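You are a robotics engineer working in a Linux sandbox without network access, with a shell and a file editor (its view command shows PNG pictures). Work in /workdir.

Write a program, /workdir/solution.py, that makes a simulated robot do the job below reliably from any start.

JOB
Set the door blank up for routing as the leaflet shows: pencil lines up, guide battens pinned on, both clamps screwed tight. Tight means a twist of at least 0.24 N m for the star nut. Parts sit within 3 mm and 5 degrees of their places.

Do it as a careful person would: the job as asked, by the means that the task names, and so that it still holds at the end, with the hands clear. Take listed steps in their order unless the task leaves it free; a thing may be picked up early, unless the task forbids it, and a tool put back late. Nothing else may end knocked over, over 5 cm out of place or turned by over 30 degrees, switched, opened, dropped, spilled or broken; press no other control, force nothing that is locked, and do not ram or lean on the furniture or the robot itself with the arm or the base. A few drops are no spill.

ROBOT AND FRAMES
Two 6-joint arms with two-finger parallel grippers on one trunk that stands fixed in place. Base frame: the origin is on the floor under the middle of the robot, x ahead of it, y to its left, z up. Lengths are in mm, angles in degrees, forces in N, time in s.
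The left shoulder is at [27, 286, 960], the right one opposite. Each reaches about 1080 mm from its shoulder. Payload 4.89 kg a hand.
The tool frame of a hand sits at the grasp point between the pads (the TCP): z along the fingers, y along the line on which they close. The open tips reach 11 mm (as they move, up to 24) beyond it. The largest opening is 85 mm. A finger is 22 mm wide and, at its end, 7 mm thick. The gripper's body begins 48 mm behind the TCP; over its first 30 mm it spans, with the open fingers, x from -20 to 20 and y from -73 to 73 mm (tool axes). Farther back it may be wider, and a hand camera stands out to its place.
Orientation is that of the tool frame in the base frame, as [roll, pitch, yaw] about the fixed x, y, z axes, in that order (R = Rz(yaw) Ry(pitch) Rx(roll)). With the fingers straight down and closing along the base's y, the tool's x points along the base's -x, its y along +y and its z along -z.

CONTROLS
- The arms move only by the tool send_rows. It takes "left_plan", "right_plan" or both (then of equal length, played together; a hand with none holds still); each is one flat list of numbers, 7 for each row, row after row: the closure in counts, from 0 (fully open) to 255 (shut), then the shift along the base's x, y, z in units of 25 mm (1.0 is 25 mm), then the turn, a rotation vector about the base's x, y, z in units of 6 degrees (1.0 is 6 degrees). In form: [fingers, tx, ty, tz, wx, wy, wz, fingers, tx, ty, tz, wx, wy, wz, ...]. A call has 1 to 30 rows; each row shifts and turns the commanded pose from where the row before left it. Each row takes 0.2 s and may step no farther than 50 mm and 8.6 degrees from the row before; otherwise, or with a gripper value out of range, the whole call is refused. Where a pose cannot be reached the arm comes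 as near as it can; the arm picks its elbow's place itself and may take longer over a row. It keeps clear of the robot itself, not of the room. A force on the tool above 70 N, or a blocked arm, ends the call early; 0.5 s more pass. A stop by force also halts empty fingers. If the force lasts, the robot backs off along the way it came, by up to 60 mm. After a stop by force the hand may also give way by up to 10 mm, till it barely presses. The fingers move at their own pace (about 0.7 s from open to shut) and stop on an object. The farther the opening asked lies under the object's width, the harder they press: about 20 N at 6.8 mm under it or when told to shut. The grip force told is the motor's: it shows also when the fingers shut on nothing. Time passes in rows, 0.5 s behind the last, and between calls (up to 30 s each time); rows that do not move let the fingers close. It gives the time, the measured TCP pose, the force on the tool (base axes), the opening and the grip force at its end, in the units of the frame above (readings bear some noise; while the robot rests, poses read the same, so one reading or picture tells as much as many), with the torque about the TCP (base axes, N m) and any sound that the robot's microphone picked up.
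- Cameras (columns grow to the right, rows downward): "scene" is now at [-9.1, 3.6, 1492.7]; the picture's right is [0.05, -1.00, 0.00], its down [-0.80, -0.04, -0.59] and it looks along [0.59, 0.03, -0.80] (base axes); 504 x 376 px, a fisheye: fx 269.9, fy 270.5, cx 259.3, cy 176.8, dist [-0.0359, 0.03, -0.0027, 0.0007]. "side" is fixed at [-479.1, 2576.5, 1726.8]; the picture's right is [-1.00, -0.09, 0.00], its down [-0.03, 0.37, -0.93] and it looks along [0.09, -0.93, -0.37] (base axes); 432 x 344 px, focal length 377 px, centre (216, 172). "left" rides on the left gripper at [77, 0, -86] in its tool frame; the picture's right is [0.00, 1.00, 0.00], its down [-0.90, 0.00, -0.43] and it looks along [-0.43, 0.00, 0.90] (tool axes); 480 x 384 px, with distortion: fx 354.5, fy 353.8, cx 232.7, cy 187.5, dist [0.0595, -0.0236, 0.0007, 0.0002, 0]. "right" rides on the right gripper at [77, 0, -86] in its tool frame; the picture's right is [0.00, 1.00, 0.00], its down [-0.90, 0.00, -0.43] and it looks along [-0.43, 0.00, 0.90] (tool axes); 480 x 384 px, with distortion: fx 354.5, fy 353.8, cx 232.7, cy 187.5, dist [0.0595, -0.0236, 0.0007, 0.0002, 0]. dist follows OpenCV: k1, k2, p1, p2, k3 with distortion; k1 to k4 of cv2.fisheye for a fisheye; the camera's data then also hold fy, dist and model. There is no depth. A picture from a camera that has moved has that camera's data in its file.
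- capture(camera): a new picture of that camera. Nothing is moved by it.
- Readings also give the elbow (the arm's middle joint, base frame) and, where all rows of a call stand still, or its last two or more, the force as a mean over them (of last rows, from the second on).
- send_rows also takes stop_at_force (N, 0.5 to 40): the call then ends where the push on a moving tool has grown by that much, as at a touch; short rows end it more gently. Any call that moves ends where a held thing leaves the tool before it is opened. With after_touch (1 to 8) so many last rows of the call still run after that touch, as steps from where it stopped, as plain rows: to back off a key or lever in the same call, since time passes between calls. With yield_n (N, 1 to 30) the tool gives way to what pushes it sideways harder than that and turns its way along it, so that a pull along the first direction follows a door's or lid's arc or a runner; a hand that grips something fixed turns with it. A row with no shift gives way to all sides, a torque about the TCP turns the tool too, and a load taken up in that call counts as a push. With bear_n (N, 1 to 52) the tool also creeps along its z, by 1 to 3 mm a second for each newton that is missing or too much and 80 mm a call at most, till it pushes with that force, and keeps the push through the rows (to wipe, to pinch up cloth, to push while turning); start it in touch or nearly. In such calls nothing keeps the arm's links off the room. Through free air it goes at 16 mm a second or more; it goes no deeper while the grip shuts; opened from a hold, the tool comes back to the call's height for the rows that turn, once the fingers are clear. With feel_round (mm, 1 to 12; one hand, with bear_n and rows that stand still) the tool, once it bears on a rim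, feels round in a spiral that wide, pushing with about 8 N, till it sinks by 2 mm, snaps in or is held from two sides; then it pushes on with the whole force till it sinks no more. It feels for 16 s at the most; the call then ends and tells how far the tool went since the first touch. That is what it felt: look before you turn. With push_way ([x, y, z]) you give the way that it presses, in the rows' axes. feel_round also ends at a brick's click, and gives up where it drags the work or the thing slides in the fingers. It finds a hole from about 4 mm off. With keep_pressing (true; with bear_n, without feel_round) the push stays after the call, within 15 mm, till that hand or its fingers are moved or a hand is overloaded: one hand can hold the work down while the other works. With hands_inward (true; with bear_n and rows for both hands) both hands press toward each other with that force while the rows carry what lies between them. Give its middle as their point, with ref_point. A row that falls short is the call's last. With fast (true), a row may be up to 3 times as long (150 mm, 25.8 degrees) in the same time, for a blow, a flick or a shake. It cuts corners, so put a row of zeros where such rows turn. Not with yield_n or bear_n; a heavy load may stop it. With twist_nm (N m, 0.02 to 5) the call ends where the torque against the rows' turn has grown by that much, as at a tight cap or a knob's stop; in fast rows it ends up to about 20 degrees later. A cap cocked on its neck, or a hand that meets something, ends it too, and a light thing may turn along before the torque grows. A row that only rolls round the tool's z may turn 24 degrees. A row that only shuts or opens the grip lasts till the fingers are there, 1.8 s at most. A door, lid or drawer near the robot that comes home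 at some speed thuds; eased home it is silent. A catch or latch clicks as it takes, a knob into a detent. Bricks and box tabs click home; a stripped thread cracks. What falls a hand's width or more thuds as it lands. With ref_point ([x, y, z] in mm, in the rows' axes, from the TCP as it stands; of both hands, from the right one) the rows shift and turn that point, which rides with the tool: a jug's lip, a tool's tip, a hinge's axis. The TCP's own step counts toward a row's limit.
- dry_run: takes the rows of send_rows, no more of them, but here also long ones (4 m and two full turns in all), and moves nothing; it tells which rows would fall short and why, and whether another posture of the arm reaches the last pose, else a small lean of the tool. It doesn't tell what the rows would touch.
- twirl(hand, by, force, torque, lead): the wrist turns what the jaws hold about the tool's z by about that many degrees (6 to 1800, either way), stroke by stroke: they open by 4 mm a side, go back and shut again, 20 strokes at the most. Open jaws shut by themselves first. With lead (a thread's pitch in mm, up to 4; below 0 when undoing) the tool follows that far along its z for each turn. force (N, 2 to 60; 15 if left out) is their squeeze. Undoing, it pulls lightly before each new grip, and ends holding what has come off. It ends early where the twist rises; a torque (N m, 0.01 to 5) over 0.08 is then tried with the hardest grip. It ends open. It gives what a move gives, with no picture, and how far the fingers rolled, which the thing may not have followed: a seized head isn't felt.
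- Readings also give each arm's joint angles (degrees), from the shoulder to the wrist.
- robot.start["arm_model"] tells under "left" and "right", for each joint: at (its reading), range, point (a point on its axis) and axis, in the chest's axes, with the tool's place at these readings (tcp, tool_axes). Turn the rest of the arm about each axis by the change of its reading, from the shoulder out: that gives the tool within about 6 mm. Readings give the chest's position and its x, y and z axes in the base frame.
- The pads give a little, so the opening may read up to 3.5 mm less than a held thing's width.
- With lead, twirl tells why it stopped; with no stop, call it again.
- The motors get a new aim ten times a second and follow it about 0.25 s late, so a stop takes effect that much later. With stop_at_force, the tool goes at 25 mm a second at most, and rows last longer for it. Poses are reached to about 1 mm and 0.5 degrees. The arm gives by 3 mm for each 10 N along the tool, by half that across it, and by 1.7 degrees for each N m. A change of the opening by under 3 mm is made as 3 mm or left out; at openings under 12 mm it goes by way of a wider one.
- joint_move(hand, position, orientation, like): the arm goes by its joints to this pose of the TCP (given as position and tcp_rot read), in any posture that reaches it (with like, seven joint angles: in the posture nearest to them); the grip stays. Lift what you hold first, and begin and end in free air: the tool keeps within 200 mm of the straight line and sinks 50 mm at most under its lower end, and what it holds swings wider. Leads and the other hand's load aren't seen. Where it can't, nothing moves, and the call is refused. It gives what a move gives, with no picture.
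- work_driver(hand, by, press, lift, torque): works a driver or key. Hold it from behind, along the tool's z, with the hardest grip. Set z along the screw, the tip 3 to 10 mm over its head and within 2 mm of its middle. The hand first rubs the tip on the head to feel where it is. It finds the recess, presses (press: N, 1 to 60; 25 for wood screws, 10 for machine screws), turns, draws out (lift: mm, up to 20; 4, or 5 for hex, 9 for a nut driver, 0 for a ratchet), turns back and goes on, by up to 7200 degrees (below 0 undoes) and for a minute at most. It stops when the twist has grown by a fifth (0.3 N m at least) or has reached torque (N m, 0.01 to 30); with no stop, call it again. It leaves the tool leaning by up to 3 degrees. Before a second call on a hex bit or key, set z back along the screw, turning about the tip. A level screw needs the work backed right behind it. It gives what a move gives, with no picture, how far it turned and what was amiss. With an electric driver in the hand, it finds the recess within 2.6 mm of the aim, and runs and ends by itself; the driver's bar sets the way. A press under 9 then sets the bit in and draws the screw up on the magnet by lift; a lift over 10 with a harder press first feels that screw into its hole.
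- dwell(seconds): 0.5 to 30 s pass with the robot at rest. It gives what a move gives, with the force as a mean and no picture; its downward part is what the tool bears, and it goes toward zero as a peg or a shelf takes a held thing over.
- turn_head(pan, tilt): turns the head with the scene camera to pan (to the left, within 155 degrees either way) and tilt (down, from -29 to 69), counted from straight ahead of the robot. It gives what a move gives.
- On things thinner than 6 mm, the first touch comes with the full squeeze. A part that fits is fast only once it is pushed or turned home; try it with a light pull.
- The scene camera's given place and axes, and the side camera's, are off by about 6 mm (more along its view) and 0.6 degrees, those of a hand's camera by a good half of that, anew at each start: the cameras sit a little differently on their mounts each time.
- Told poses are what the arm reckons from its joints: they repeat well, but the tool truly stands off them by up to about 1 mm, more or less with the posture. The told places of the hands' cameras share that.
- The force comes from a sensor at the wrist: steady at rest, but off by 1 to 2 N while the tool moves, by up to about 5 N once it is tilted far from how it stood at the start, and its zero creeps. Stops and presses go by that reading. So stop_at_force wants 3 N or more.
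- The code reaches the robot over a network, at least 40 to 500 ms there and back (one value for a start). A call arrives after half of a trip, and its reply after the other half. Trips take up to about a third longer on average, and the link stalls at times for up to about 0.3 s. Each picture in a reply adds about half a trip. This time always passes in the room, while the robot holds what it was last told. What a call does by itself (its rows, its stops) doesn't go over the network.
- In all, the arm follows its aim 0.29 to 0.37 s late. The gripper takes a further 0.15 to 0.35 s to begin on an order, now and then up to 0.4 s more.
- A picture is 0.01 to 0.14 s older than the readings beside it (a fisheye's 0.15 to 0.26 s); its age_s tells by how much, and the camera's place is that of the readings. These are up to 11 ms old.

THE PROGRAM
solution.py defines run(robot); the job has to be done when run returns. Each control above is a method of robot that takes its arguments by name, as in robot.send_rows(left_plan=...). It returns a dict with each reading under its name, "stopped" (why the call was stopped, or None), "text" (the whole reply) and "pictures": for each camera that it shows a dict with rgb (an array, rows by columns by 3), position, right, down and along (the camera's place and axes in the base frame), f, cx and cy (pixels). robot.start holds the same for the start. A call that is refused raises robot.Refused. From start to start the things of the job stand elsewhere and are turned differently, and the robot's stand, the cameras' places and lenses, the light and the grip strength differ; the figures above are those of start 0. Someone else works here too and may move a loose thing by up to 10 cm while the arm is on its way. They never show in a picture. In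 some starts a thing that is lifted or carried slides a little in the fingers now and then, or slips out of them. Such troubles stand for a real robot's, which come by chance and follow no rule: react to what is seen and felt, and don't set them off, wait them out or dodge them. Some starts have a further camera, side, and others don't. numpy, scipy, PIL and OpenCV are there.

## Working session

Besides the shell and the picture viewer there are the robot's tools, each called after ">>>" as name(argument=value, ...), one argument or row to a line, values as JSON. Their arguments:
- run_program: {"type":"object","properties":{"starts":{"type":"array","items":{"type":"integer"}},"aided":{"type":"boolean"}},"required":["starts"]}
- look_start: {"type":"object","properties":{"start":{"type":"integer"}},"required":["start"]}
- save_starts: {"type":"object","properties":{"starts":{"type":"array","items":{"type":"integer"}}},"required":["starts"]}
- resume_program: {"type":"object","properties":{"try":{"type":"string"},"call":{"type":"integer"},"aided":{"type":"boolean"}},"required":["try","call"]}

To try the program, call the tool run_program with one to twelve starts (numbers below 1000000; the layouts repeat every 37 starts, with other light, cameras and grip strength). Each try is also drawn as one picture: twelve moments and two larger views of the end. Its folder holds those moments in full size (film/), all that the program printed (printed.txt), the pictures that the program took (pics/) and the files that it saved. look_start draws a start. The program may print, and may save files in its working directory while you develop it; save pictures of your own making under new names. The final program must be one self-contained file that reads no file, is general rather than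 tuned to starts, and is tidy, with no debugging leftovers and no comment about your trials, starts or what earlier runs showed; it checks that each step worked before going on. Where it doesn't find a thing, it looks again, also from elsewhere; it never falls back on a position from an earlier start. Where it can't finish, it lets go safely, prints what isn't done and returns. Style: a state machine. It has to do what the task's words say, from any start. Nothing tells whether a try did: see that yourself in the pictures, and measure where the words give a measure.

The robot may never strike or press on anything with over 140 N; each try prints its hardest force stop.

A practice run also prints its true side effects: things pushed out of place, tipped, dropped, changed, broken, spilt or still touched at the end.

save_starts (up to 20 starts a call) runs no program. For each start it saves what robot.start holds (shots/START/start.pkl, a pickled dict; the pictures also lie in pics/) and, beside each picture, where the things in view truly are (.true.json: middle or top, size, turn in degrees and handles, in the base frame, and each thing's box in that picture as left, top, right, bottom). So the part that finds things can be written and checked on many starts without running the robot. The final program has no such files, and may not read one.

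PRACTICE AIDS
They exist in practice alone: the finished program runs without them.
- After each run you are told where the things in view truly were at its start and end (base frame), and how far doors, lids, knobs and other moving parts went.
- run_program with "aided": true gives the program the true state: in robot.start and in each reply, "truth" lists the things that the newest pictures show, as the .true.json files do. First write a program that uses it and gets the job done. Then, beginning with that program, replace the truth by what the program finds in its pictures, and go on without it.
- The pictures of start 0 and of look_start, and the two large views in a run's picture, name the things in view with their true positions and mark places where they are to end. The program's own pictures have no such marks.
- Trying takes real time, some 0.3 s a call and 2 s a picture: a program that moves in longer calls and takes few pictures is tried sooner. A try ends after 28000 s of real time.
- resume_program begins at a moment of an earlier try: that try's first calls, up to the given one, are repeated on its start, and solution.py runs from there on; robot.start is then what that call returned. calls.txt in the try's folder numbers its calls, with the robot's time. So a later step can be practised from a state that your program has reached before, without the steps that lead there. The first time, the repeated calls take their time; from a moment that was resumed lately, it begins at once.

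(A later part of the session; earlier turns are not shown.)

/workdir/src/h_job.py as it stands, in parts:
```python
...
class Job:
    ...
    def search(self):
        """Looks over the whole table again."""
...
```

>>> run_program(
  starts=[3,5,6,11,12,17,22,24,26,28,29,33],
  aided=true,
)

```text
start 3: the program ran to its end; ended at 930 s after 440 calls; force stops 1, the hardest at 70 N; side effects: none; picture: runs/013_start3/film.png
truly, at the start (base frame, mm): door blank middle [933.0, 348.0, 768.0], turned 7.0 degrees; guide pin middle [730.0, 362.0, 747.0], turned 38.0 degrees; guide pin middle [817.0, 502.0, 747.0], turned -177.0 degrees; guide pin middle [710.0, 511.0, 747.0], turned 58.0 degrees; guide pin middle [795.0, 214.0, 747.0], turned -99.0 degrees; backing strip middle [664.0, 134.0, 749.0], turned -93.0 degrees; long guide batten middle [862.0, -228.0, 748.0], turned -7.0 degrees; short guide batten middle [887.0, -384.0, 748.0], turned 92.0 degrees; clamp bar middle [771.0, -522.0, 746.0], turned -65.0 degrees; backing strip middle [667.0, -128.0, 749.0], turned -83.0 degrees; long guide batten middle [855.0, -284.0, 748.0], turned 0.0 degrees; short guide batten middle [912.0, -498.0, 748.0], turned 104.0 degrees; clamp bar middle [887.0, -337.0, 746.0], turned -171.0 degrees; star nut middle [657.0, -375.0, 750.0], turned -44.0 degrees; star nut middle [648.0, -303.0, 750.0], turned 21.0 degrees; guide pin block middle [670.0, 365.0, 751.0], turned -90.0 degrees
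truly, at the end (base frame, mm): door blank middle [840.0, 10.0, 779.0], turned 90.0 degrees; guide pin middle [913.0, -98.0, 795.0], turned 84.0 degrees; guide pin middle [796.0, 215.0, 747.0], turned -83.0 degrees; backing strip middle [897.0, 10.0, 764.0], turned -90.0 degrees; long guide batten middle [766.0, 10.0, 793.0], turned -90.0 degrees; short guide batten middle [839.0, 118.0, 793.0], turned 90.0 degrees; clamp bar middle [771.0, -522.0, 746.0], turned -65.0 degrees; backing strip middle [783.0, 10.0, 764.0], turned -90.0 degrees; long guide batten middle [913.0, 10.0, 793.0], turned 90.0 degrees; short guide batten middle [840.0, -99.0, 793.0], turned -90.0 degrees; clamp bar middle [887.0, -337.0, 746.0], turned -171.0 degrees; star nut middle [657.0, -375.0, 750.0], turned -44.0 degrees; star nut middle [648.0, -303.0, 750.0], turned 21.0 degrees; guide pin block middle [670.0, 365.0, 751.0], turned -90.0 degrees
Stopped: the guide pin was not where it had been seen
Not done: 1 x guide pin
Not done: 2 x clamp bar
Not done: 2 x star nut
seated 10 calls 440 real 1271 ['the short batten was not where it had been seen;', 'the guide pin was not where it had been seen;', 'the guide pin was not where it had been seen;', 'the guide pin was not where it had been seen;', 'the guide pin was not where it had been seen;', 'the guide pin was not where it had been seen;', 'the guide pin was not where it had been seen;', 'the guide pin was not where it had been seen;'] caught 0

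start 5: the program ran to its end; ended at 1307 s after 436 calls; force stops 0; side effects: none; picture: runs/013_start5/film.png
truly, at the start (base frame, mm): door blank middle [850.0, 275.0, 768.0], turned 0.0 degrees; guide pin middle [714.0, 425.0, 747.0], turned -21.0 degrees; guide pin middle [658.0, 412.0, 747.0], turned -97.0 degrees; guide pin middle [773.0, 450.0, 747.0], turned -43.0 degrees; guide pin middle [603.0, 195.0, 747.0], turned 142.0 degrees; backing strip middle [685.0, 87.0, 749.0], turned -80.0 degrees; long guide batten middle [964.0, -32.0, 748.0], turned 86.0 degrees; short guide batten middle [1011.0, -309.0, 748.0], turned 87.0 degrees; clamp bar middle [653.0, -356.0, 746.0], turned -94.0 degrees; backing strip middle [670.0, -175.0, 749.0], turned -90.0 degrees; long guide batten middle [868.0, -538.0, 748.0], turned -159.0 degrees; short guide batten middle [915.0, -413.0, 748.0], turned -114.0 degrees; clamp bar middle [786.0, -358.0, 746.0], turned -67.0 degrees; star nut middle [643.0, -447.0, 750.0], turned 101.0 degrees; star nut middle [718.0, -337.0, 750.0], turned -18.0 degrees; guide pin block middle [670.0, 315.0, 751.0], turned -90.0 degrees
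truly, at the end (base frame, mm): door blank middle [840.0, -40.0, 779.0], turned 90.0 degrees; guide pin middle [767.0, -148.0, 795.0], turned 55.0 degrees; guide pin middle [767.0, 68.0, 795.0], turned 70.0 degrees; guide pin middle [913.0, 68.0, 795.0], turned 69.0 degrees; guide pin middle [913.0, -148.0, 795.0], turned 71.0 degrees; backing strip middle [783.0, -40.0, 764.0], turned -90.0 degrees; long guide batten middle [767.0, -40.0, 793.0], turned 90.0 degrees; short guide batten middle [841.0, -148.0, 793.0], turned 90.0 degrees; clamp bar middle [839.0, -186.0, 807.0], turned 90.0 degrees; backing strip middle [897.0, -40.0, 764.0], turned -90.0 degrees; long guide batten middle [914.0, -40.0, 793.0], turned -90.0 degrees; short guide batten middle [840.0, 68.0, 793.0], turned -90.0 degrees; clamp bar middle [840.0, 105.0, 807.0], turned 90.0 degrees; star nut middle [840.0, 106.0, 823.0], turned -77.0 degrees; star nut middle [840.0, -186.0, 823.0], turned -174.0 degrees; guide pin block middle [670.0, 315.0, 751.0], turned -90.0 degrees
truly, parts that move: green box right inner wall turns from 90 (shut) to 0 (open) degrees: 0 at the start, 0 to 0 on the way, 0 at the end
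seated 15 calls 436 real 1682 ['the long batten has moved;', 'the long batten has moved;'] caught 0

start 6: the program ran to its end; ended at 1078 s after 457 calls; force stops 0; side effects: none; picture: runs/013_start6/film.png
truly, at the start (base frame, mm): door blank middle [896.0, 301.0, 768.0], turned -2.0 degrees; guide pin middle [735.0, 101.0, 762.0], turned -88.0 degrees; guide pin middle [704.0, 435.0, 747.0], turned 57.0 degrees; guide pin middle [615.0, 294.0, 747.0], turned 28.0 degrees; guide pin middle [609.0, 11.0, 747.0], turned -105.0 degrees; backing strip middle [670.0, 95.0, 749.0], turned -90.0 degrees; long guide batten middle [893.0, -258.0, 748.0], turned 3.0 degrees; short guide batten middle [825.0, -400.0, 748.0], turned -90.0 degrees; clamp bar middle [749.0, -524.0, 746.0], turned -22.0 degrees; backing strip middle [667.0, -212.0, 749.0], turned -78.0 degrees; long guide batten middle [900.0, -333.0, 748.0], turned -2.0 degrees; short guide batten middle [866.0, -443.0, 748.0], turned -91.0 degrees; clamp bar middle [867.0, -507.0, 746.0], turned 172.0 degrees; star nut middle [744.0, -451.0, 750.0], turned -176.0 degrees; star nut middle [689.0, -439.0, 750.0], turned 105.0 degrees; guide pin block middle [670.0, 315.0, 751.0], turned -90.0 degrees
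truly, at the end (base frame, mm): door blank middle [840.0, -40.0, 779.0], turned -90.0 degrees; guide pin middle [767.0, 68.0, 795.0], turned -148.0 degrees; guide pin middle [913.0, -148.0, 795.0], turned 74.0 degrees; guide pin middle [767.0, -149.0, 795.0], turned 42.0 degrees; guide pin middle [914.0, 67.0, 795.0], turned 103.0 degrees; backing strip middle [896.0, -40.0, 764.0], turned 90.0 degrees; long guide batten middle [767.0, -41.0, 793.0], turned 90.0 degrees; short guide batten middle [841.0, 67.0, 793.0], turned -90.0 degrees; clamp bar middle [840.0, 105.0, 807.0], turned 90.0 degrees; backing strip middle [783.0, -40.0, 764.0], turned -90.0 degrees; long guide batten middle [913.0, -40.0, 793.0], turned 90.0 degrees; short guide batten middle [840.0, -148.0, 793.0], turned -90.0 degrees; clamp bar middle [840.0, -187.0, 807.0], turned 90.0 degrees; star nut middle [840.0, -186.0, 830.0], turned -46.0 degrees; star nut middle [840.0, 106.0, 823.0], turned -75.0 degrees; guide pin block middle [670.0, 315.0, 751.0], turned -90.0 degrees
seated 15 calls 457 real 1457 ['the backing strip has moved;', 'the backing strip was not where it had been seen;', 'there was no way to the seat of the clamp bar;'] caught 0

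start 11: the program ran to its end; ended at 110 s after 50 calls; force stops 0; side effects: none; picture: runs/013_start11/film.png
truly, at the start (base frame, mm): door blank middle [850.0, 275.0, 768.0], turned 0.0 degrees; guide pin middle [799.0, 396.0, 747.0], turned -108.0 degrees; guide pin middle [709.0, 295.0, 747.0], turned 174.0 degrees; guide pin middle [777.0, 175.0, 747.0], turned 122.0 degrees; guide pin middle [746.0, 440.0, 747.0], turned -15.0 degrees; backing strip middle [667.0, 92.0, 749.0], turned -92.0 degrees; long guide batten middle [862.0, -269.0, 748.0], turned 7.0 degrees; short guide batten middle [946.0, -394.0, 748.0], turned -92.0 degrees; clamp bar middle [718.0, -473.0, 746.0], turned 16.0 degrees; backing strip middle [672.0, -179.0, 749.0], turned -82.0 degrees; long guide batten middle [885.0, -327.0, 748.0], turned -2.0 degrees; short guide batten middle [907.0, -442.0, 748.0], turned -91.0 degrees; clamp bar middle [823.0, -492.0, 746.0], turned 169.0 degrees; star nut middle [1001.0, -505.0, 750.0], turned 97.0 degrees; star nut middle [698.0, -396.0, 750.0], turned -155.0 degrees; guide pin block middle [670.0, 315.0, 751.0], turned -90.0 degrees
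truly, at the end (base frame, mm): door blank middle [850.0, 275.0, 768.0], turned 0.0 degrees; backing strip middle [667.0, 92.0, 749.0], turned -92.0 degrees; long guide batten middle [862.0, -269.0, 748.0], turned 7.0 degrees; short guide batten middle [946.0, -394.0, 748.0], turned -92.0 degrees; clamp bar middle [718.0, -473.0, 746.0], turned 16.0 degrees; backing strip middle [896.0, -40.0, 764.0], turned -90.0 degrees; long guide batten middle [885.0, -327.0, 748.0], turned -2.0 degrees; short guide batten middle [907.0, -442.0, 748.0], turned -91.0 degrees; clamp bar middle [823.0, -492.0, 746.0], turned 169.0 degrees; star nut middle [1001.0, -505.0, 750.0], turned 97.0 degrees; star nut middle [698.0, -396.0, 750.0], turned -155.0 degrees; guide pin block middle [670.0, 315.0, 751.0], turned -90.0 degrees
Stopped: the right arm was stopped on its way: stopped in row 19 (right hand): the held thing left the tool; the commanded pose is now the measured one
Not done: 2 x backing strip
Not done: 1 x door blank
Not done: 2 x long batten
Not done: 2 x short batten
Not done: 4 x guide pin
Not done: 2 x clamp bar
Not done: 2 x star nut
seated 0 calls 50 real 186 ['the right arm was stopped on its way: stopped in row'] caught 0

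start 12: the program ran to its end; ended at 970 s after 430 calls; force stops 0; side effects: none; picture: runs/013_start12/film.png
truly, at the start (base frame, mm): door blank middle [935.0, 302.0, 768.0], turned -4.0 degrees; guide pin middle [893.0, 164.0, 747.0], turned 108.0 degrees; guide pin middle [765.0, 422.0, 747.0], turned 161.0 degrees; guide pin middle [738.0, 369.0, 747.0], turned -114.0 degrees; guide pin middle [690.0, 258.0, 747.0], turned -107.0 degrees; backing strip middle [649.0, 108.0, 749.0], turned -87.0 degrees; long guide batten middle [885.0, -273.0, 748.0], turned 7.0 degrees; short guide batten middle [857.0, -389.0, 748.0], turned -91.0 degrees; clamp bar middle [663.0, -414.0, 746.0], turned -77.0 degrees; backing strip middle [678.0, -190.0, 749.0], turned -87.0 degrees; long guide batten middle [861.0, -343.0, 748.0], turned -1.0 degrees; short guide batten middle [1055.0, -430.0, 748.0], turned -27.0 degrees; clamp bar middle [726.0, -470.0, 746.0], turned -103.0 degrees; star nut middle [887.0, -447.0, 750.0], turned 147.0 degrees; star nut middle [648.0, -516.0, 750.0], turned -35.0 degrees; guide pin block middle [737.0, 288.0, 751.0], turned -101.0 degrees
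truly, at the end (base frame, mm): door blank middle [840.0, -40.0, 779.0], turned -90.0 degrees; guide pin middle [888.0, 169.0, 747.0], turned 107.0 degrees; guide pin middle [913.0, -148.0, 795.0], turned 70.0 degrees; guide pin middle [767.0, -149.0, 795.0], turned 124.0 degrees; backing strip middle [897.0, -41.0, 764.0], turned -90.0 degrees; long guide batten middle [913.0, -40.0, 793.0], turned 90.0 degrees; short guide batten middle [840.0, 68.0, 793.0], turned -90.0 degrees; clamp bar middle [663.0, -414.0, 746.0], turned -77.0 degrees; backing strip middle [783.0, -40.0, 764.0], turned -90.0 degrees; long guide batten middle [767.0, -41.0, 793.0], turned 90.0 degrees; short guide batten middle [839.0, -148.0, 793.0], turned -90.0 degrees; clamp bar middle [726.0, -470.0, 746.0], turned -103.0 degrees; star nut middle [887.0, -447.0, 750.0], turned 147.0 degrees; star nut middle [648.0, -516.0, 750.0], turned -35.0 degrees
truly, parts that move: green box right inner wall turns from 90 (shut) to 0 (open) degrees: 0 at the start, 0 to 0 on the way, 0 at the end
Stopped: the grip on the guide pin missed
Not done: 1 x guide pin
Not done: 2 x clamp bar
Not done: 2 x star nut
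seated 10 calls 430 real 1340 ['the short batten was not where it had been seen;', 'there was no way to the seat of the guide pin;', 'the guide pin was not where it had been seen;', 'the guide pin was not where it had been seen;', 'the guide pin was not where it had been seen;', 'the guide pin was not where it had been seen;', 'the guide pin was not where it had been seen;', 'the guide pin was not where it had been seen;'] caught 0

start 17: the program ran to its end; ended at 1319 s after 496 calls; force stops 0; side effects: none; picture: runs/013_start17/film.png
truly, at the start (base frame, mm): door blank middle [895.0, 303.0, 768.0], turned 18.0 degrees; guide pin middle [706.0, 324.0, 747.0], turned 23.0 degrees; guide pin middle [718.0, 503.0, 747.0], turned -28.0 degrees; guide pin middle [693.0, 420.0, 747.0], turned -123.0 degrees; guide pin middle [859.0, 193.0, 747.0], turned -102.0 degrees; backing strip middle [677.0, 107.0, 749.0], turned -90.0 degrees; long guide batten middle [881.0, -254.0, 748.0], turned 3.0 degrees; short guide batten middle [697.0, -562.0, 748.0], turned 78.0 degrees; clamp bar middle [719.0, -410.0, 746.0], turned -98.0 degrees; backing strip middle [683.0, -207.0, 749.0], turned -94.0 degrees; long guide batten middle [906.0, -331.0, 748.0], turned 12.0 degrees; short guide batten middle [891.0, -543.0, 748.0], turned 121.0 degrees; clamp bar middle [992.0, -402.0, 746.0], turned 4.0 degrees; star nut middle [785.0, -427.0, 750.0], turned -4.0 degrees; star nut middle [633.0, -490.0, 750.0], turned 142.0 degrees; guide pin block middle [670.0, 315.0, 751.0], turned -90.0 degrees
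truly, at the end (base frame, mm): door blank middle [840.0, -40.0, 779.0], turned 90.0 degrees; guide pin middle [767.0, 68.0, 795.0], turned 77.0 degrees; guide pin middle [913.0, -148.0, 795.0], turned 68.0 degrees; guide pin middle [914.0, 68.0, 795.0], turned 62.0 degrees; guide pin middle [767.0, -149.0, 795.0], turned -146.0 degrees; backing strip middle [897.0, -41.0, 764.0], turned 90.0 degrees; long guide batten middle [767.0, -40.0, 793.0], turned 90.0 degrees; short guide batten middle [840.0, -148.0, 793.0], turned 90.0 degrees; clamp bar middle [840.0, -187.0, 807.0], turned 90.0 degrees; backing strip middle [784.0, -40.0, 764.0], turned -90.0 degrees; long guide batten middle [914.0, -40.0, 793.0], turned 90.0 degrees; short guide batten middle [841.0, 68.0, 793.0], turned -90.0 degrees; clamp bar middle [840.0, 105.0, 807.0], turned 90.0 degrees; star nut middle [840.0, 106.0, 823.0], turned 166.0 degrees; star nut middle [840.0, -186.0, 823.0], turned 6.0 degrees; guide pin block middle [670.0, 315.0, 751.0], turned -90.0 degrees
truly, parts that move: green box right inner wall turns from 90 (shut) to 0 (open) degrees: 0 at the start, 0 to 0 on the way, 0 at the end
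seated 15 calls 496 real 1743 ['the guide pin was not where it had been seen;', 'the guide pin was not where it had been seen;', 'the guide pin was not where it had been seen;'] caught 0

start 22: the program ran to its end; ended at 1653 s after 602 calls; force stops 0; side effects: none; picture: runs/013_start22/film.png
truly, at the start (base frame, mm): door blank middle [921.0, 313.0, 768.0], turned -12.0 degrees; guide pin middle [853.0, 168.0, 747.0], turned 99.0 degrees; guide pin middle [617.0, 258.0, 747.0], turned 136.0 degrees; guide pin middle [916.0, 163.0, 747.0], turned -100.0 degrees; guide pin middle [677.0, 221.0, 747.0], turned -69.0 degrees; backing strip middle [679.0, 71.0, 749.0], turned -86.0 degrees; long guide batten middle [999.0, -287.0, 748.0], turned -1.0 degrees; short guide batten middle [931.0, -391.0, 748.0], turned -91.0 degrees; clamp bar middle [653.0, -414.0, 746.0], turned -86.0 degrees; backing strip middle [639.0, -210.0, 749.0], turned 93.0 degrees; long guide batten middle [834.0, -340.0, 748.0], turned 4.0 degrees; short guide batten middle [908.0, -436.0, 748.0], turned -90.0 degrees; clamp bar middle [935.0, -516.0, 746.0], turned 56.0 degrees; star nut middle [758.0, -476.0, 750.0], turned 110.0 degrees; star nut middle [758.0, -417.0, 750.0], turned -79.0 degrees; guide pin block middle [670.0, 315.0, 751.0], turned -90.0 degrees
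truly, at the end (base frame, mm): door blank middle [840.0, -40.0, 779.0], turned -90.0 degrees; guide pin middle [767.0, 68.0, 795.0], turned -144.0 degrees; guide pin middle [913.0, -148.0, 795.0], turned 145.0 degrees; guide pin middle [767.0, -148.0, 795.0], turned 123.0 degrees; guide pin middle [913.0, 68.0, 795.0], turned 88.0 degrees; backing strip middle [783.0, -40.0, 764.0], turned -90.0 degrees; long guide batten middle [767.0, -40.0, 793.0], turned 90.0 degrees; short guide batten middle [840.0, 68.0, 793.0], turned -90.0 degrees; clamp bar middle [839.0, 105.0, 807.0], turned 90.0 degrees; backing strip middle [897.0, -40.0, 764.0], turned 90.0 degrees; long guide batten middle [913.0, -40.0, 793.0], turned 90.0 degrees; short guide batten middle [840.0, -148.0, 793.0], turned -90.0 degrees; clamp bar middle [840.0, -187.0, 807.0], turned 90.0 degrees; star nut middle [840.0, -186.0, 823.0], turned -46.0 degrees; star nut middle [840.0, 106.0, 823.0], turned 51.0 degrees; guide pin block middle [670.0, 315.0, 751.0], turned -90.0 degrees
seated 15 calls 602 real 2019 ['the grip on the guide pin missed;', 'no grip was found for a guide pin;', 'the guide pin was not where it had been seen;', 'the grip on the guide pin missed;', 'the guide pin was not where it had been seen;', 'the guide pin was not where it had been seen;', 'the guide pin was not where it had been seen;', 'the guide pin was not where it had been seen;'] caught 0

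start 24: the program ran to its end; ended at 1492 s after 529 calls; force stops 0; side effects: none; picture: runs/013_start24/film.png
truly, at the start (base frame, mm): door blank middle [937.0, 303.0, 768.0], turned 8.0 degrees; guide pin middle [615.0, 264.0, 747.0], turned -155.0 degrees; guide pin middle [648.0, 452.0, 747.0], turned -74.0 degrees; guide pin middle [721.0, 56.0, 747.0], turned -159.0 degrees; backing strip middle [655.0, 82.0, 749.0], turned -92.0 degrees; long guide batten middle [852.0, -281.0, 748.0], turned 5.0 degrees; short guide batten middle [974.0, -386.0, 748.0], turned -86.0 degrees; clamp bar middle [692.0, -527.0, 746.0], turned -30.0 degrees; backing strip middle [685.0, -187.0, 749.0], turned -89.0 degrees; long guide batten middle [855.0, -334.0, 748.0], turned 0.0 degrees; short guide batten middle [893.0, -440.0, 748.0], turned -91.0 degrees; clamp bar middle [719.0, -414.0, 746.0], turned -97.0 degrees; star nut middle [891.0, -548.0, 750.0], turned -48.0 degrees; star nut middle [634.0, -371.0, 750.0], turned -11.0 degrees; guide pin block middle [670.0, 315.0, 751.0], turned -90.0 degrees
truly, at the end (base frame, mm): door blank middle [840.0, -40.0, 779.0], turned 90.0 degrees; guide pin middle [913.0, -149.0, 795.0], turned 68.0 degrees; guide pin middle [767.0, -148.0, 795.0], turned 76.0 degrees; guide pin middle [913.0, 67.0, 795.0], turned 55.0 degrees; guide pin middle [767.0, 68.0, 795.0], turned -149.0 degrees; backing strip middle [897.0, -40.0, 764.0], turned -90.0 degrees; long guide batten middle [767.0, -40.0, 793.0], turned 90.0 degrees; short guide batten middle [840.0, -148.0, 793.0], turned -90.0 degrees; clamp bar middle [840.0, 105.0, 807.0], turned 90.0 degrees; backing strip middle [784.0, -40.0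, 764.0], turned -90.0 degrees; long guide batten middle [913.0, -41.0, 793.0], turned 90.0 degrees; short guide batten middle [840.0, 67.0, 793.0], turned -90.0 degrees; clamp bar middle [840.0, -187.0, 807.0], turned 90.0 degrees; star nut middle [840.0, -186.0, 823.0], turned 75.0 degrees; star nut middle [840.0, 106.0, 823.0], turned 172.0 degrees; guide pin block middle [670.0, 315.0, 751.0], turned -90.0 degrees
truly, parts that move: green box right inner wall turns from 90 (shut) to 0 (open) degrees: 0 at the start, 0 to 0 on the way, 0 at the end
seated 15 calls 529 real 1864 ['the guide pin was not where it had been seen;', 'the guide pin was not where it had been seen;', 'the guide pin was not where it had been seen;', 'the guide pin was not where it had been seen;', 'the guide pin has moved;', 'the grip on the guide pin missed;', 'the guide pin was not where it had been seen;', 'the guide pin was not where it had been seen;'] caught 0

start 26: the program ran to its end; ended at 1256 s after 439 calls; force stops 0; side effects: none; picture: runs/013_start26/film.png
truly, at the start (base frame, mm): door blank middle [878.0, 272.0, 768.0], turned 0.0 degrees; guide pin middle [710.0, 432.0, 747.0], turned -126.0 degrees; guide pin middle [729.0, 318.0, 759.0], turned -37.0 degrees; guide pin middle [641.0, 263.0, 747.0], turned -15.0 degrees; guide pin middle [768.0, 428.0, 747.0], turned -19.0 degrees; backing strip middle [670.0, 98.0, 749.0], turned -79.0 degrees; long guide batten middle [856.0, -276.0, 748.0], turned -5.0 degrees; short guide batten middle [849.0, -388.0, 748.0], turned -89.0 degrees; clamp bar middle [830.0, -540.0, 746.0], turned -151.0 degrees; backing strip middle [683.0, -175.0, 749.0], turned -87.0 degrees; long guide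 batten middle [846.0, -333.0, 748.0], turned -4.0 degrees; short guide batten middle [1032.0, -461.0, 748.0], turned -165.0 degrees; clamp bar middle [647.0, -509.0, 746.0], turned -12.0 degrees; star nut middle [756.0, -461.0, 750.0], turned 168.0 degrees; star nut middle [680.0, -435.0, 750.0], turned 29.0 degrees; guide pin block middle [705.0, 320.0, 751.0], turned -92.0 degrees
truly, at the end (base frame, mm): door blank middle [840.0, -39.0, 779.0], turned 90.0 degrees; guide pin middle [914.0, -148.0, 795.0], turned 68.0 degrees; guide pin middle [913.0, 68.0, 795.0], turned 167.0 degrees; guide pin middle [767.0, 68.0, 795.0], turned 68.0 degrees; guide pin middle [767.0, -147.0, 795.0], turned 51.0 degrees; backing strip middle [897.0, -40.0, 764.0], turned 90.0 degrees; long guide batten middle [767.0, -40.0, 793.0], turned 90.0 degrees; short guide batten middle [840.0, 68.0, 793.0], turned -90.0 degrees; clamp bar middle [840.0, -186.0, 807.0], turned 90.0 degrees; backing strip middle [783.0, -40.0, 764.0], turned -90.0 degrees; long guide batten middle [913.0, -40.0, 793.0], turned 90.0 degrees; short guide batten middle [841.0, -148.0, 793.0], turned 90.0 degrees; clamp bar middle [840.0, 106.0, 807.0], turned 90.0 degrees; star nut middle [840.0, 106.0, 823.0], turned -8.0 degrees; star nut middle [840.0, -186.0, 823.0], turned -113.0 degrees; guide pin block middle [705.0, 320.0, 751.0], turned -92.0 degrees
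truly, parts that move: green box right inner wall turns from 90 (shut) to 0 (open) degrees: 0 at the start, 0 to 0 on the way, 0 at the end
seated 15 calls 439 real 1699 ['the long batten slipped out;'] caught 0

start 28: the program ran to its end; ended at 1198 s after 430 calls; force stops 0; side effects: none; picture: runs/013_start28/film.png
truly, at the start (base frame, mm): door blank middle [921.0, 314.0, 768.0], turned -16.0 degrees; guide pin middle [613.0, 170.0, 747.0], turned 173.0 degrees; guide pin middle [725.0, 44.0, 753.0], turned -112.0 degrees; guide pin middle [614.0, 266.0, 747.0], turned -46.0 degrees; guide pin middle [619.0, 36.0, 747.0], turned 44.0 degrees; backing strip middle [670.0, 95.0, 749.0], turned -90.0 degrees; long guide batten middle [986.0, -281.0, 748.0], turned 177.0 degrees; short guide batten middle [895.0, -388.0, 748.0], turned -90.0 degrees; clamp bar middle [706.0, -428.0, 746.0], turned -93.0 degrees; backing strip middle [647.0, -170.0, 749.0], turned -93.0 degrees; long guide batten middle [849.0, -332.0, 748.0], turned -3.0 degrees; clamp bar middle [790.0, -497.0, 746.0], turned -122.0 degrees; star nut middle [807.0, -260.0, 750.0], turned -118.0 degrees; star nut middle [651.0, -422.0, 750.0], turned 174.0 degrees; guide pin block middle [670.0, 315.0, 751.0], turned -90.0 degrees
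truly, at the end (base frame, mm): door blank middle [840.0, -41.0, 779.0], turned -90.0 degrees; guide pin middle [913.0, 67.0, 795.0], turned 69.0 degrees; guide pin middle [767.0, 67.0, 795.0], turned 101.0 degrees; guide pin middle [767.0, -149.0, 795.0], turned 50.0 degrees; guide pin middle [913.0, -149.0, 795.0], turned 79.0 degrees; backing strip middle [783.0, -40.0, 764.0], turned -90.0 degrees; long guide batten middle [767.0, -40.0, 793.0], turned -90.0 degrees; short guide batten middle [840.0, 68.0, 793.0], turned -90.0 degrees; clamp bar middle [840.0, -187.0, 807.0], turned 90.0 degrees; backing strip middle [897.0, -41.0, 764.0], turned -90.0 degrees; long guide batten middle [913.0, -40.0, 793.0], turned 90.0 degrees; short guide batten middle [840.0, -148.0, 793.0], turned 90.0 degrees; clamp bar middle [840.0, 105.0, 807.0], turned 90.0 degrees; star nut middle [840.0, -186.0, 823.0], turned 2.0 degrees; star nut middle [840.0, 106.0, 823.0], turned -20.0 degrees; guide pin block middle [670.0, 315.0, 751.0], turned -90.0 degrees
truly, parts that move: green box right inner wall turns from 90 (shut) to 0 (open) degrees: 0 at the start, 0 to 0 on the way, 0 at the end
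seated 15 calls 430 real 1634 ['the backing strip has moved;', 'the backing strip was not where it had been seen;', 'there was no way to the seat of the long batten;'] caught 0

start 29: the program ran to its end; ended at 1627 s after 548 calls; force stops 0; side effects: none; picture: runs/013_start29/film.png
truly, at the start (base frame, mm): door blank middle [858.0, 271.0, 768.0], turned -2.0 degrees; guide pin middle [613.0, 261.0, 747.0], turned 116.0 degrees; guide pin middle [746.0, 436.0, 747.0], turned -43.0 degrees; guide pin middle [707.0, 337.0, 747.0], turned -34.0 degrees; guide pin middle [725.0, 94.0, 747.0], turned -153.0 degrees; backing strip middle [640.0, 90.0, 749.0], turned -98.0 degrees; long guide batten middle [843.0, -265.0, 748.0], turned 7.0 degrees; short guide batten middle [775.0, -557.0, 748.0], turned -59.0 degrees; clamp bar middle [615.0, -244.0, 746.0], turned -88.0 degrees; backing strip middle [670.0, -175.0, 749.0], turned -90.0 degrees; long guide batten middle [855.0, -334.0, 748.0], turned 0.0 degrees; short guide batten middle [774.0, -407.0, 748.0], turned -79.0 degrees; clamp bar middle [903.0, -533.0, 746.0], turned 59.0 degrees; star nut middle [698.0, -342.0, 750.0], turned -77.0 degrees; star nut middle [624.0, -533.0, 750.0], turned 131.0 degrees; guide pin block middle [670.0, 315.0, 751.0], turned -90.0 degrees
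truly, at the end (base frame, mm): door blank middle [840.0, -40.0, 779.0], turned -90.0 degrees; guide pin middle [914.0, 68.0, 795.0], turned 79.0 degrees; guide pin middle [913.0, -148.0, 795.0], turned 71.0 degrees; guide pin middle [767.0, -148.0, 795.0], turned 131.0 degrees; guide pin middle [767.0, 68.0, 795.0], turned 83.0 degrees; backing strip middle [897.0, -40.0, 764.0], turned -90.0 degrees; long guide batten middle [767.0, -40.0, 793.0], turned 90.0 degrees; short guide batten middle [840.0, -149.0, 793.0], turned 90.0 degrees; clamp bar middle [840.0, 106.0, 807.0], turned -90.0 degrees; backing strip middle [783.0, -40.0, 764.0], turned -90.0 degrees; long guide batten middle [913.0, -40.0, 793.0], turned 90.0 degrees; short guide batten middle [841.0, 68.0, 793.0], turned -90.0 degrees; clamp bar middle [840.0, -187.0, 807.0], turned 90.0 degrees; star nut middle [840.0, 106.0, 823.0], turned 112.0 degrees; star nut middle [840.0, -186.0, 823.0], turned 11.0 degrees; guide pin block middle [670.0, 315.0, 751.0], turned -90.0 degrees
seated 15 calls 548 real 1973 ['the guide pin was not where it had been seen;', 'the guide pin was not where it had been seen;', 'the guide pin was not where it had been seen;', 'the guide pin was not where it had been seen;', 'the guide pin was not where it had been seen;', 'the guide pin was not where it had been seen;', 'the guide pin was not where it had been seen;', 'the guide pin was not where it had been seen;'] caught 0

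start 33: the program ran to its end; ended at 1220 s after 460 calls; force stops 0; side effects: none; picture: runs/013_start33/film.png
truly, at the start (base frame, mm): door blank middle [958.0, 294.0, 768.0], turned 12.0 degrees; guide pin middle [732.0, 443.0, 747.0], turned 106.0 degrees; guide pin middle [693.0, 327.0, 747.0], turned -143.0 degrees; guide pin middle [672.0, 413.0, 747.0], turned -53.0 degrees; guide pin middle [635.0, -69.0, 747.0], turned -99.0 degrees; backing strip middle [659.0, 103.0, 749.0], turned -81.0 degrees; long guide batten middle [904.0, -271.0, 748.0], turned 5.0 degrees; short guide batten middle [895.0, -388.0, 748.0], turned -90.0 degrees; clamp bar middle [703.0, -542.0, 746.0], turned -30.0 degrees; backing strip middle [651.0, -229.0, 749.0], turned -105.0 degrees; long guide batten middle [898.0, -332.0, 748.0], turned 0.0 degrees; short guide batten middle [1060.0, -494.0, 748.0], turned 164.0 degrees; clamp bar middle [830.0, -462.0, 746.0], turned -114.0 degrees; star nut middle [742.0, -344.0, 750.0], turned 96.0 degrees; star nut middle [718.0, -440.0, 750.0], turned 144.0 degrees; guide pin block middle [757.0, 247.0, 751.0], turned -103.0 degrees
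truly, at the end (base frame, mm): door blank middle [840.0, -40.0, 779.0], turned 90.0 degrees; guide pin middle [766.0, -149.0, 795.0], turned 50.0 degrees; guide pin middle [913.0, 67.0, 795.0], turned -55.0 degrees; guide pin middle [767.0, 68.0, 795.0], turned 56.0 degrees; guide pin middle [913.0, -149.0, 795.0], turned 87.0 degrees; backing strip middle [783.0, -40.0, 764.0], turned -90.0 degrees; long guide batten middle [766.0, -40.0, 793.0], turned 90.0 degrees; short guide batten middle [839.0, 68.0, 793.0], turned -90.0 degrees; clamp bar middle [840.0, 107.0, 807.0], turned 90.0 degrees; backing strip middle [896.0, -40.0, 764.0], turned -90.0 degrees; long guide batten middle [913.0, -40.0, 793.0], turned 90.0 degrees; short guide batten middle [840.0, -149.0, 793.0], turned 90.0 degrees; clamp bar middle [840.0, -187.0, 807.0], turned -90.0 degrees; star nut middle [840.0, 106.0, 823.0], turned -78.0 degrees; star nut middle [840.0, -186.0, 830.0], turned -63.0 degrees
truly, parts that move: green box right inner wall turns from 90 (shut) to 0 (open) degrees: 0 at the start, 0 to 0 on the way, 0 at the end
seated 15 calls 460 real 1676 ['the short batten was not where it had been seen;', 'the short batten was not where it had been seen;', 'the short batten was not where it had been seen;', 'the guide pin has moved;'] caught 0
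```

```bash
cd /workdir; cat > lg.py <<'E'
import sys,re
# lg.py run pattern [maxchars]
t=open(sys.argv[1]+'/log.txt').read().split('\n')
for l in t:
    if re.search(sys.argv[2],l): print(re.sub(r'np.float64','',l)[:int(sys.argv[3]) if len(sys.argv)>3 else 1500])
E
for s in 6 33 5; do echo == $s; python3 lg.py runs/013_start$s 'screw' 2500 | sed 's/.*\[seat\]/[seat]/'; done; echo; for s in 17 22 24 26 28 29; do python3 lg.py runs/013_start$s 'screw' 2500 | sed 's/.*\[screw\]/[screw]/; s/the twist at the wrist rose to the torque asked for/TW/g'; done
```

```text
== 6
[seat] #121; in hand [2.3 0. -2.5][0.15 1.45 -0.03] 0.86; jig [0.2 -0. -0.2][0. 0. -0.02] 0.90; 12 True [0.5 0.6 1. ][-0.31 -0.08 -0.3 ] [1.8 0.1 2. ]; #122; in hand [0. -0. -0.][0.26 -0.18 0.01] 0.73; miss [0.4 0.33 0.89] [0.68 0.54 1.07]; [release] [screw] None [-0.37 -0.23 8.66]; None [0.13 0.17 6.96]; the twist at the wrist rose to the torque asked for [-0.37 0.37 5.66]; [check] #123; #124; CHECK star nut [0.4 0.2 2.2][-0.32 -0.35 -3.12] 0.41; 
[seat] #128; in hand [2.8 0.1 -3.1][0.02 1.8 0.3 ] 0.93; jig [-0.1 0.2 -0.1][0. 0. 0.01] 0.84; 12 True [0.9 -0.1 0.7][0.04 -0.36 -0.08] [-1. 0.2 0.5]; #129; in hand [0.1 -0.1 -0.2][-0.16 0.19 0.08] 0.82; miss [1.17 -0.12 0.4 ] [1.24 -0.08 0.52]; [release] [screw] the grip shut on nothing [-1.08 0.98 20.51]; [check] #130; #131; CHECK star nut [-0.4 -0. 2.4][-0.71 0.34 2.57] 0.44; 
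== 33
[seat] #130; in hand [0.4 -0. -0.4][0.15 0.24 0.25] 0.71; jig [0.2 0.3 -0. ][0. 0. -0.08] 0.78; 12 True [-0.1 -0.5 -0.1][-0.03 0.26 -0.25] [-1.2 0.5 0.2]; #131; in hand [0.1 0.1 -0.2][0.2 0.27 0.01] 0.78; miss [-0.21 -0.52 -0.48] [0.04 -0.38 -0.06]; [release] [screw] None [0.27 -0.67 8.9 ]; None [-0.13 -0.37 6.6 ]; the twist at the wrist rose to the torque asked for [-0.53 -0.57 5.7 ]; [check] #132; #133; CHECK star nut [0.6 0.6 4.9][0.63 0.61 -1.37] 0.36; 
[seat] #137; in hand [2.6 -0.1 -3. ][0.25 1.57 0.32] 0.90; jig [0.2 -0.1 -0.3][0. 0. -0.01] 0.83; 12 True [-0.5 0.1 1.2][0.07 -0.21 -0.09] [-0.5 -0.7 1.9]; #138; in hand [0.2 -0. -0.3][0.03 -0.01 0.22] 0.87; miss [-0.29 -0.04 0.89] [-0.13 0.13 1.08]; [release] [screw] the grip shut on nothing [-1.15 1.15 20.49]; [check] #139; #140; CHECK star nut [-0.7 -0.9 7.3][-3.56 2.27 -2. ] 0.88; 
== 5
[seat] #117; in hand [0.1 -0. -0.2][-0.02 0.09 0.09] 0.83; jig [0.4 -0.3 -0.3][0. 0. 0.01] 0.91; 12 True [0.4 -0.1 -0.2][0.05 0.26 -0.13] [0.2 0.2 0. ]; #118; in hand [4.3 0. -4.3][0.63 -3.07 0.07] 0.79; miss [3.54 -0.27 -5.49] [4.5 -0.01 -3.44]; [release] [screw] None [0.38 -0.03 8.24]; None [-0.72 0.27 5.94]; the twist at the wrist rose to the torque asked for [-0.22 0.37 5.54]; [check] #119; #120; CHECK star nut [-0.3 0.6 3.4][-0.54 0.49 -2.03] 0.35; 
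[seat] #124; in hand [2.1 0. -2.6][0.06 2.45 0.17] 0.88; jig [-0.1 0.2 -0.2][0. 0. -0.01] 0.78; 12 True [0.6 -0.4 0.6][-0.01 -0.12 -0.12] [1.4 -0.4 2.2]; #125; in hand [0.1 -0. -0.2][0.18 -0.07 -0.01] 0.87; miss [0.61 -0.55 0.25] [0.74 -0.39 0.47]; [release] [screw] None [-0.44 -0.34 9.64]; None [0.26 -0.04 7.24]; the twist at the wrist rose to the torque asked for [-0.04 -0.14 6.44]; [check] #126; #127; CHECK star nut [-0.1 -0.9 0.6][-4.14 0.64 4.1 ] 0.90; 

[screw] None [-0.54 -0.31 8.01]; None [-0.44 -0.21 5.61]; TW [-1.14 -0.01 5.41]; [check] #128; #129; CHECK star nut [0.1 -0. 1. ][-0.57 -0. -4.15] 0.46; 
[screw] None [-0.87 0.85 10.74]; None [-0.27 -0.15 8.34]; TW [-0.57 0.65 7.24]; [check] #135; #136; CHECK star nut [-0.2 -0.7 0.3][-3.4 0.31 4.06] 0.76; 
[screw] None [-1.3 0.32 8.66]; None [0.1 -0.18 6.66]; TW [-0. -0.38 6.46]; [check] #158; #159; CHECK star nut [0.6 0.2 0.4][0.37 -0.59 -3.24] 0.64; 
[screw] None [0.29 0.18 7.19]; None [0.59 0.08 4.69]; TW [0.19 -0.22 3.79]; [check] #165; #166; CHECK star nut [-0.2 -0.1 0.3][-0.85 0.07 4.68] 0.44; 
[screw] None [-0.11 -0.3 8.77]; None [0.29 0.5 5.97]; TW [-0.01 0.7 5.07]; [check] #137; #138; CHECK star nut [0. -0. -0.5][0.56 0.47 -3.5 ] 0.69; 
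[screw] None [-1.21 -1.32 9. ]; None [-1.31 -0.02 8.1 ]; TW [-0.11 -0.32 8.2 ]; [check] #146; #147; CHECK star nut [-0.6 -0.4 -0.2][-0.59 -0.07 3.45] 0.39; 
[screw] None [0.13 -0.2 9.48]; None [-0.37 -0.4 6.88]; TW [-0.27 -0.1 6.68]; [check] #117; #118; CHECK star nut [0. -0.1 -0.2][1.45 -0.4 -5.76] 0.73; 
[screw] None [-0.03 -0.87 6.79]; None [-0.73 -0.27 2.49]; TW [-0.43 -0.67 0.99]; [check] #124; #125; CHECK star nut [-0.3 -1. 0.6][-4.18 1.3 5.23] 0.87; 
[screw] None [-0.55 0.93 9.9 ]; None [-0.95 -0.17 8.2 ]; TW [0.35 -0.27 7.2 ]; [check] #115; #116; CHECK star nut [0. 0.3 4. ][0.64 -0.22 -0.75] 0.31; 
[screw] None [-0.27 -0.31 7.5 ]; None [0.03 -0.01 6.5 ]; TW [0.03 0.19 6.1 ]; [check] #124; #125; CHECK star nut [-0.3 -1. 0.4][-4.42 1.27 1.55] 0.90; 
[screw] None [-0.47 -0.18 9.58]; None [0.23 -0.58 6.28]; TW [-0.87 0.22 5.58]; [check] #143; #144; CHECK star nut [-0. 0.4 0.4][3.08 0.39 -5.64] 0.82; 
[screw] None [0.27 0.13 8.52]; None [0.27 0.23 5.62]; TW [0.07 0.13 4.02]; [check] #152; #153; CHECK star nut [-0.2 -0.3 -0. ][-2.21 0.77 6.76] 0.73; 
```

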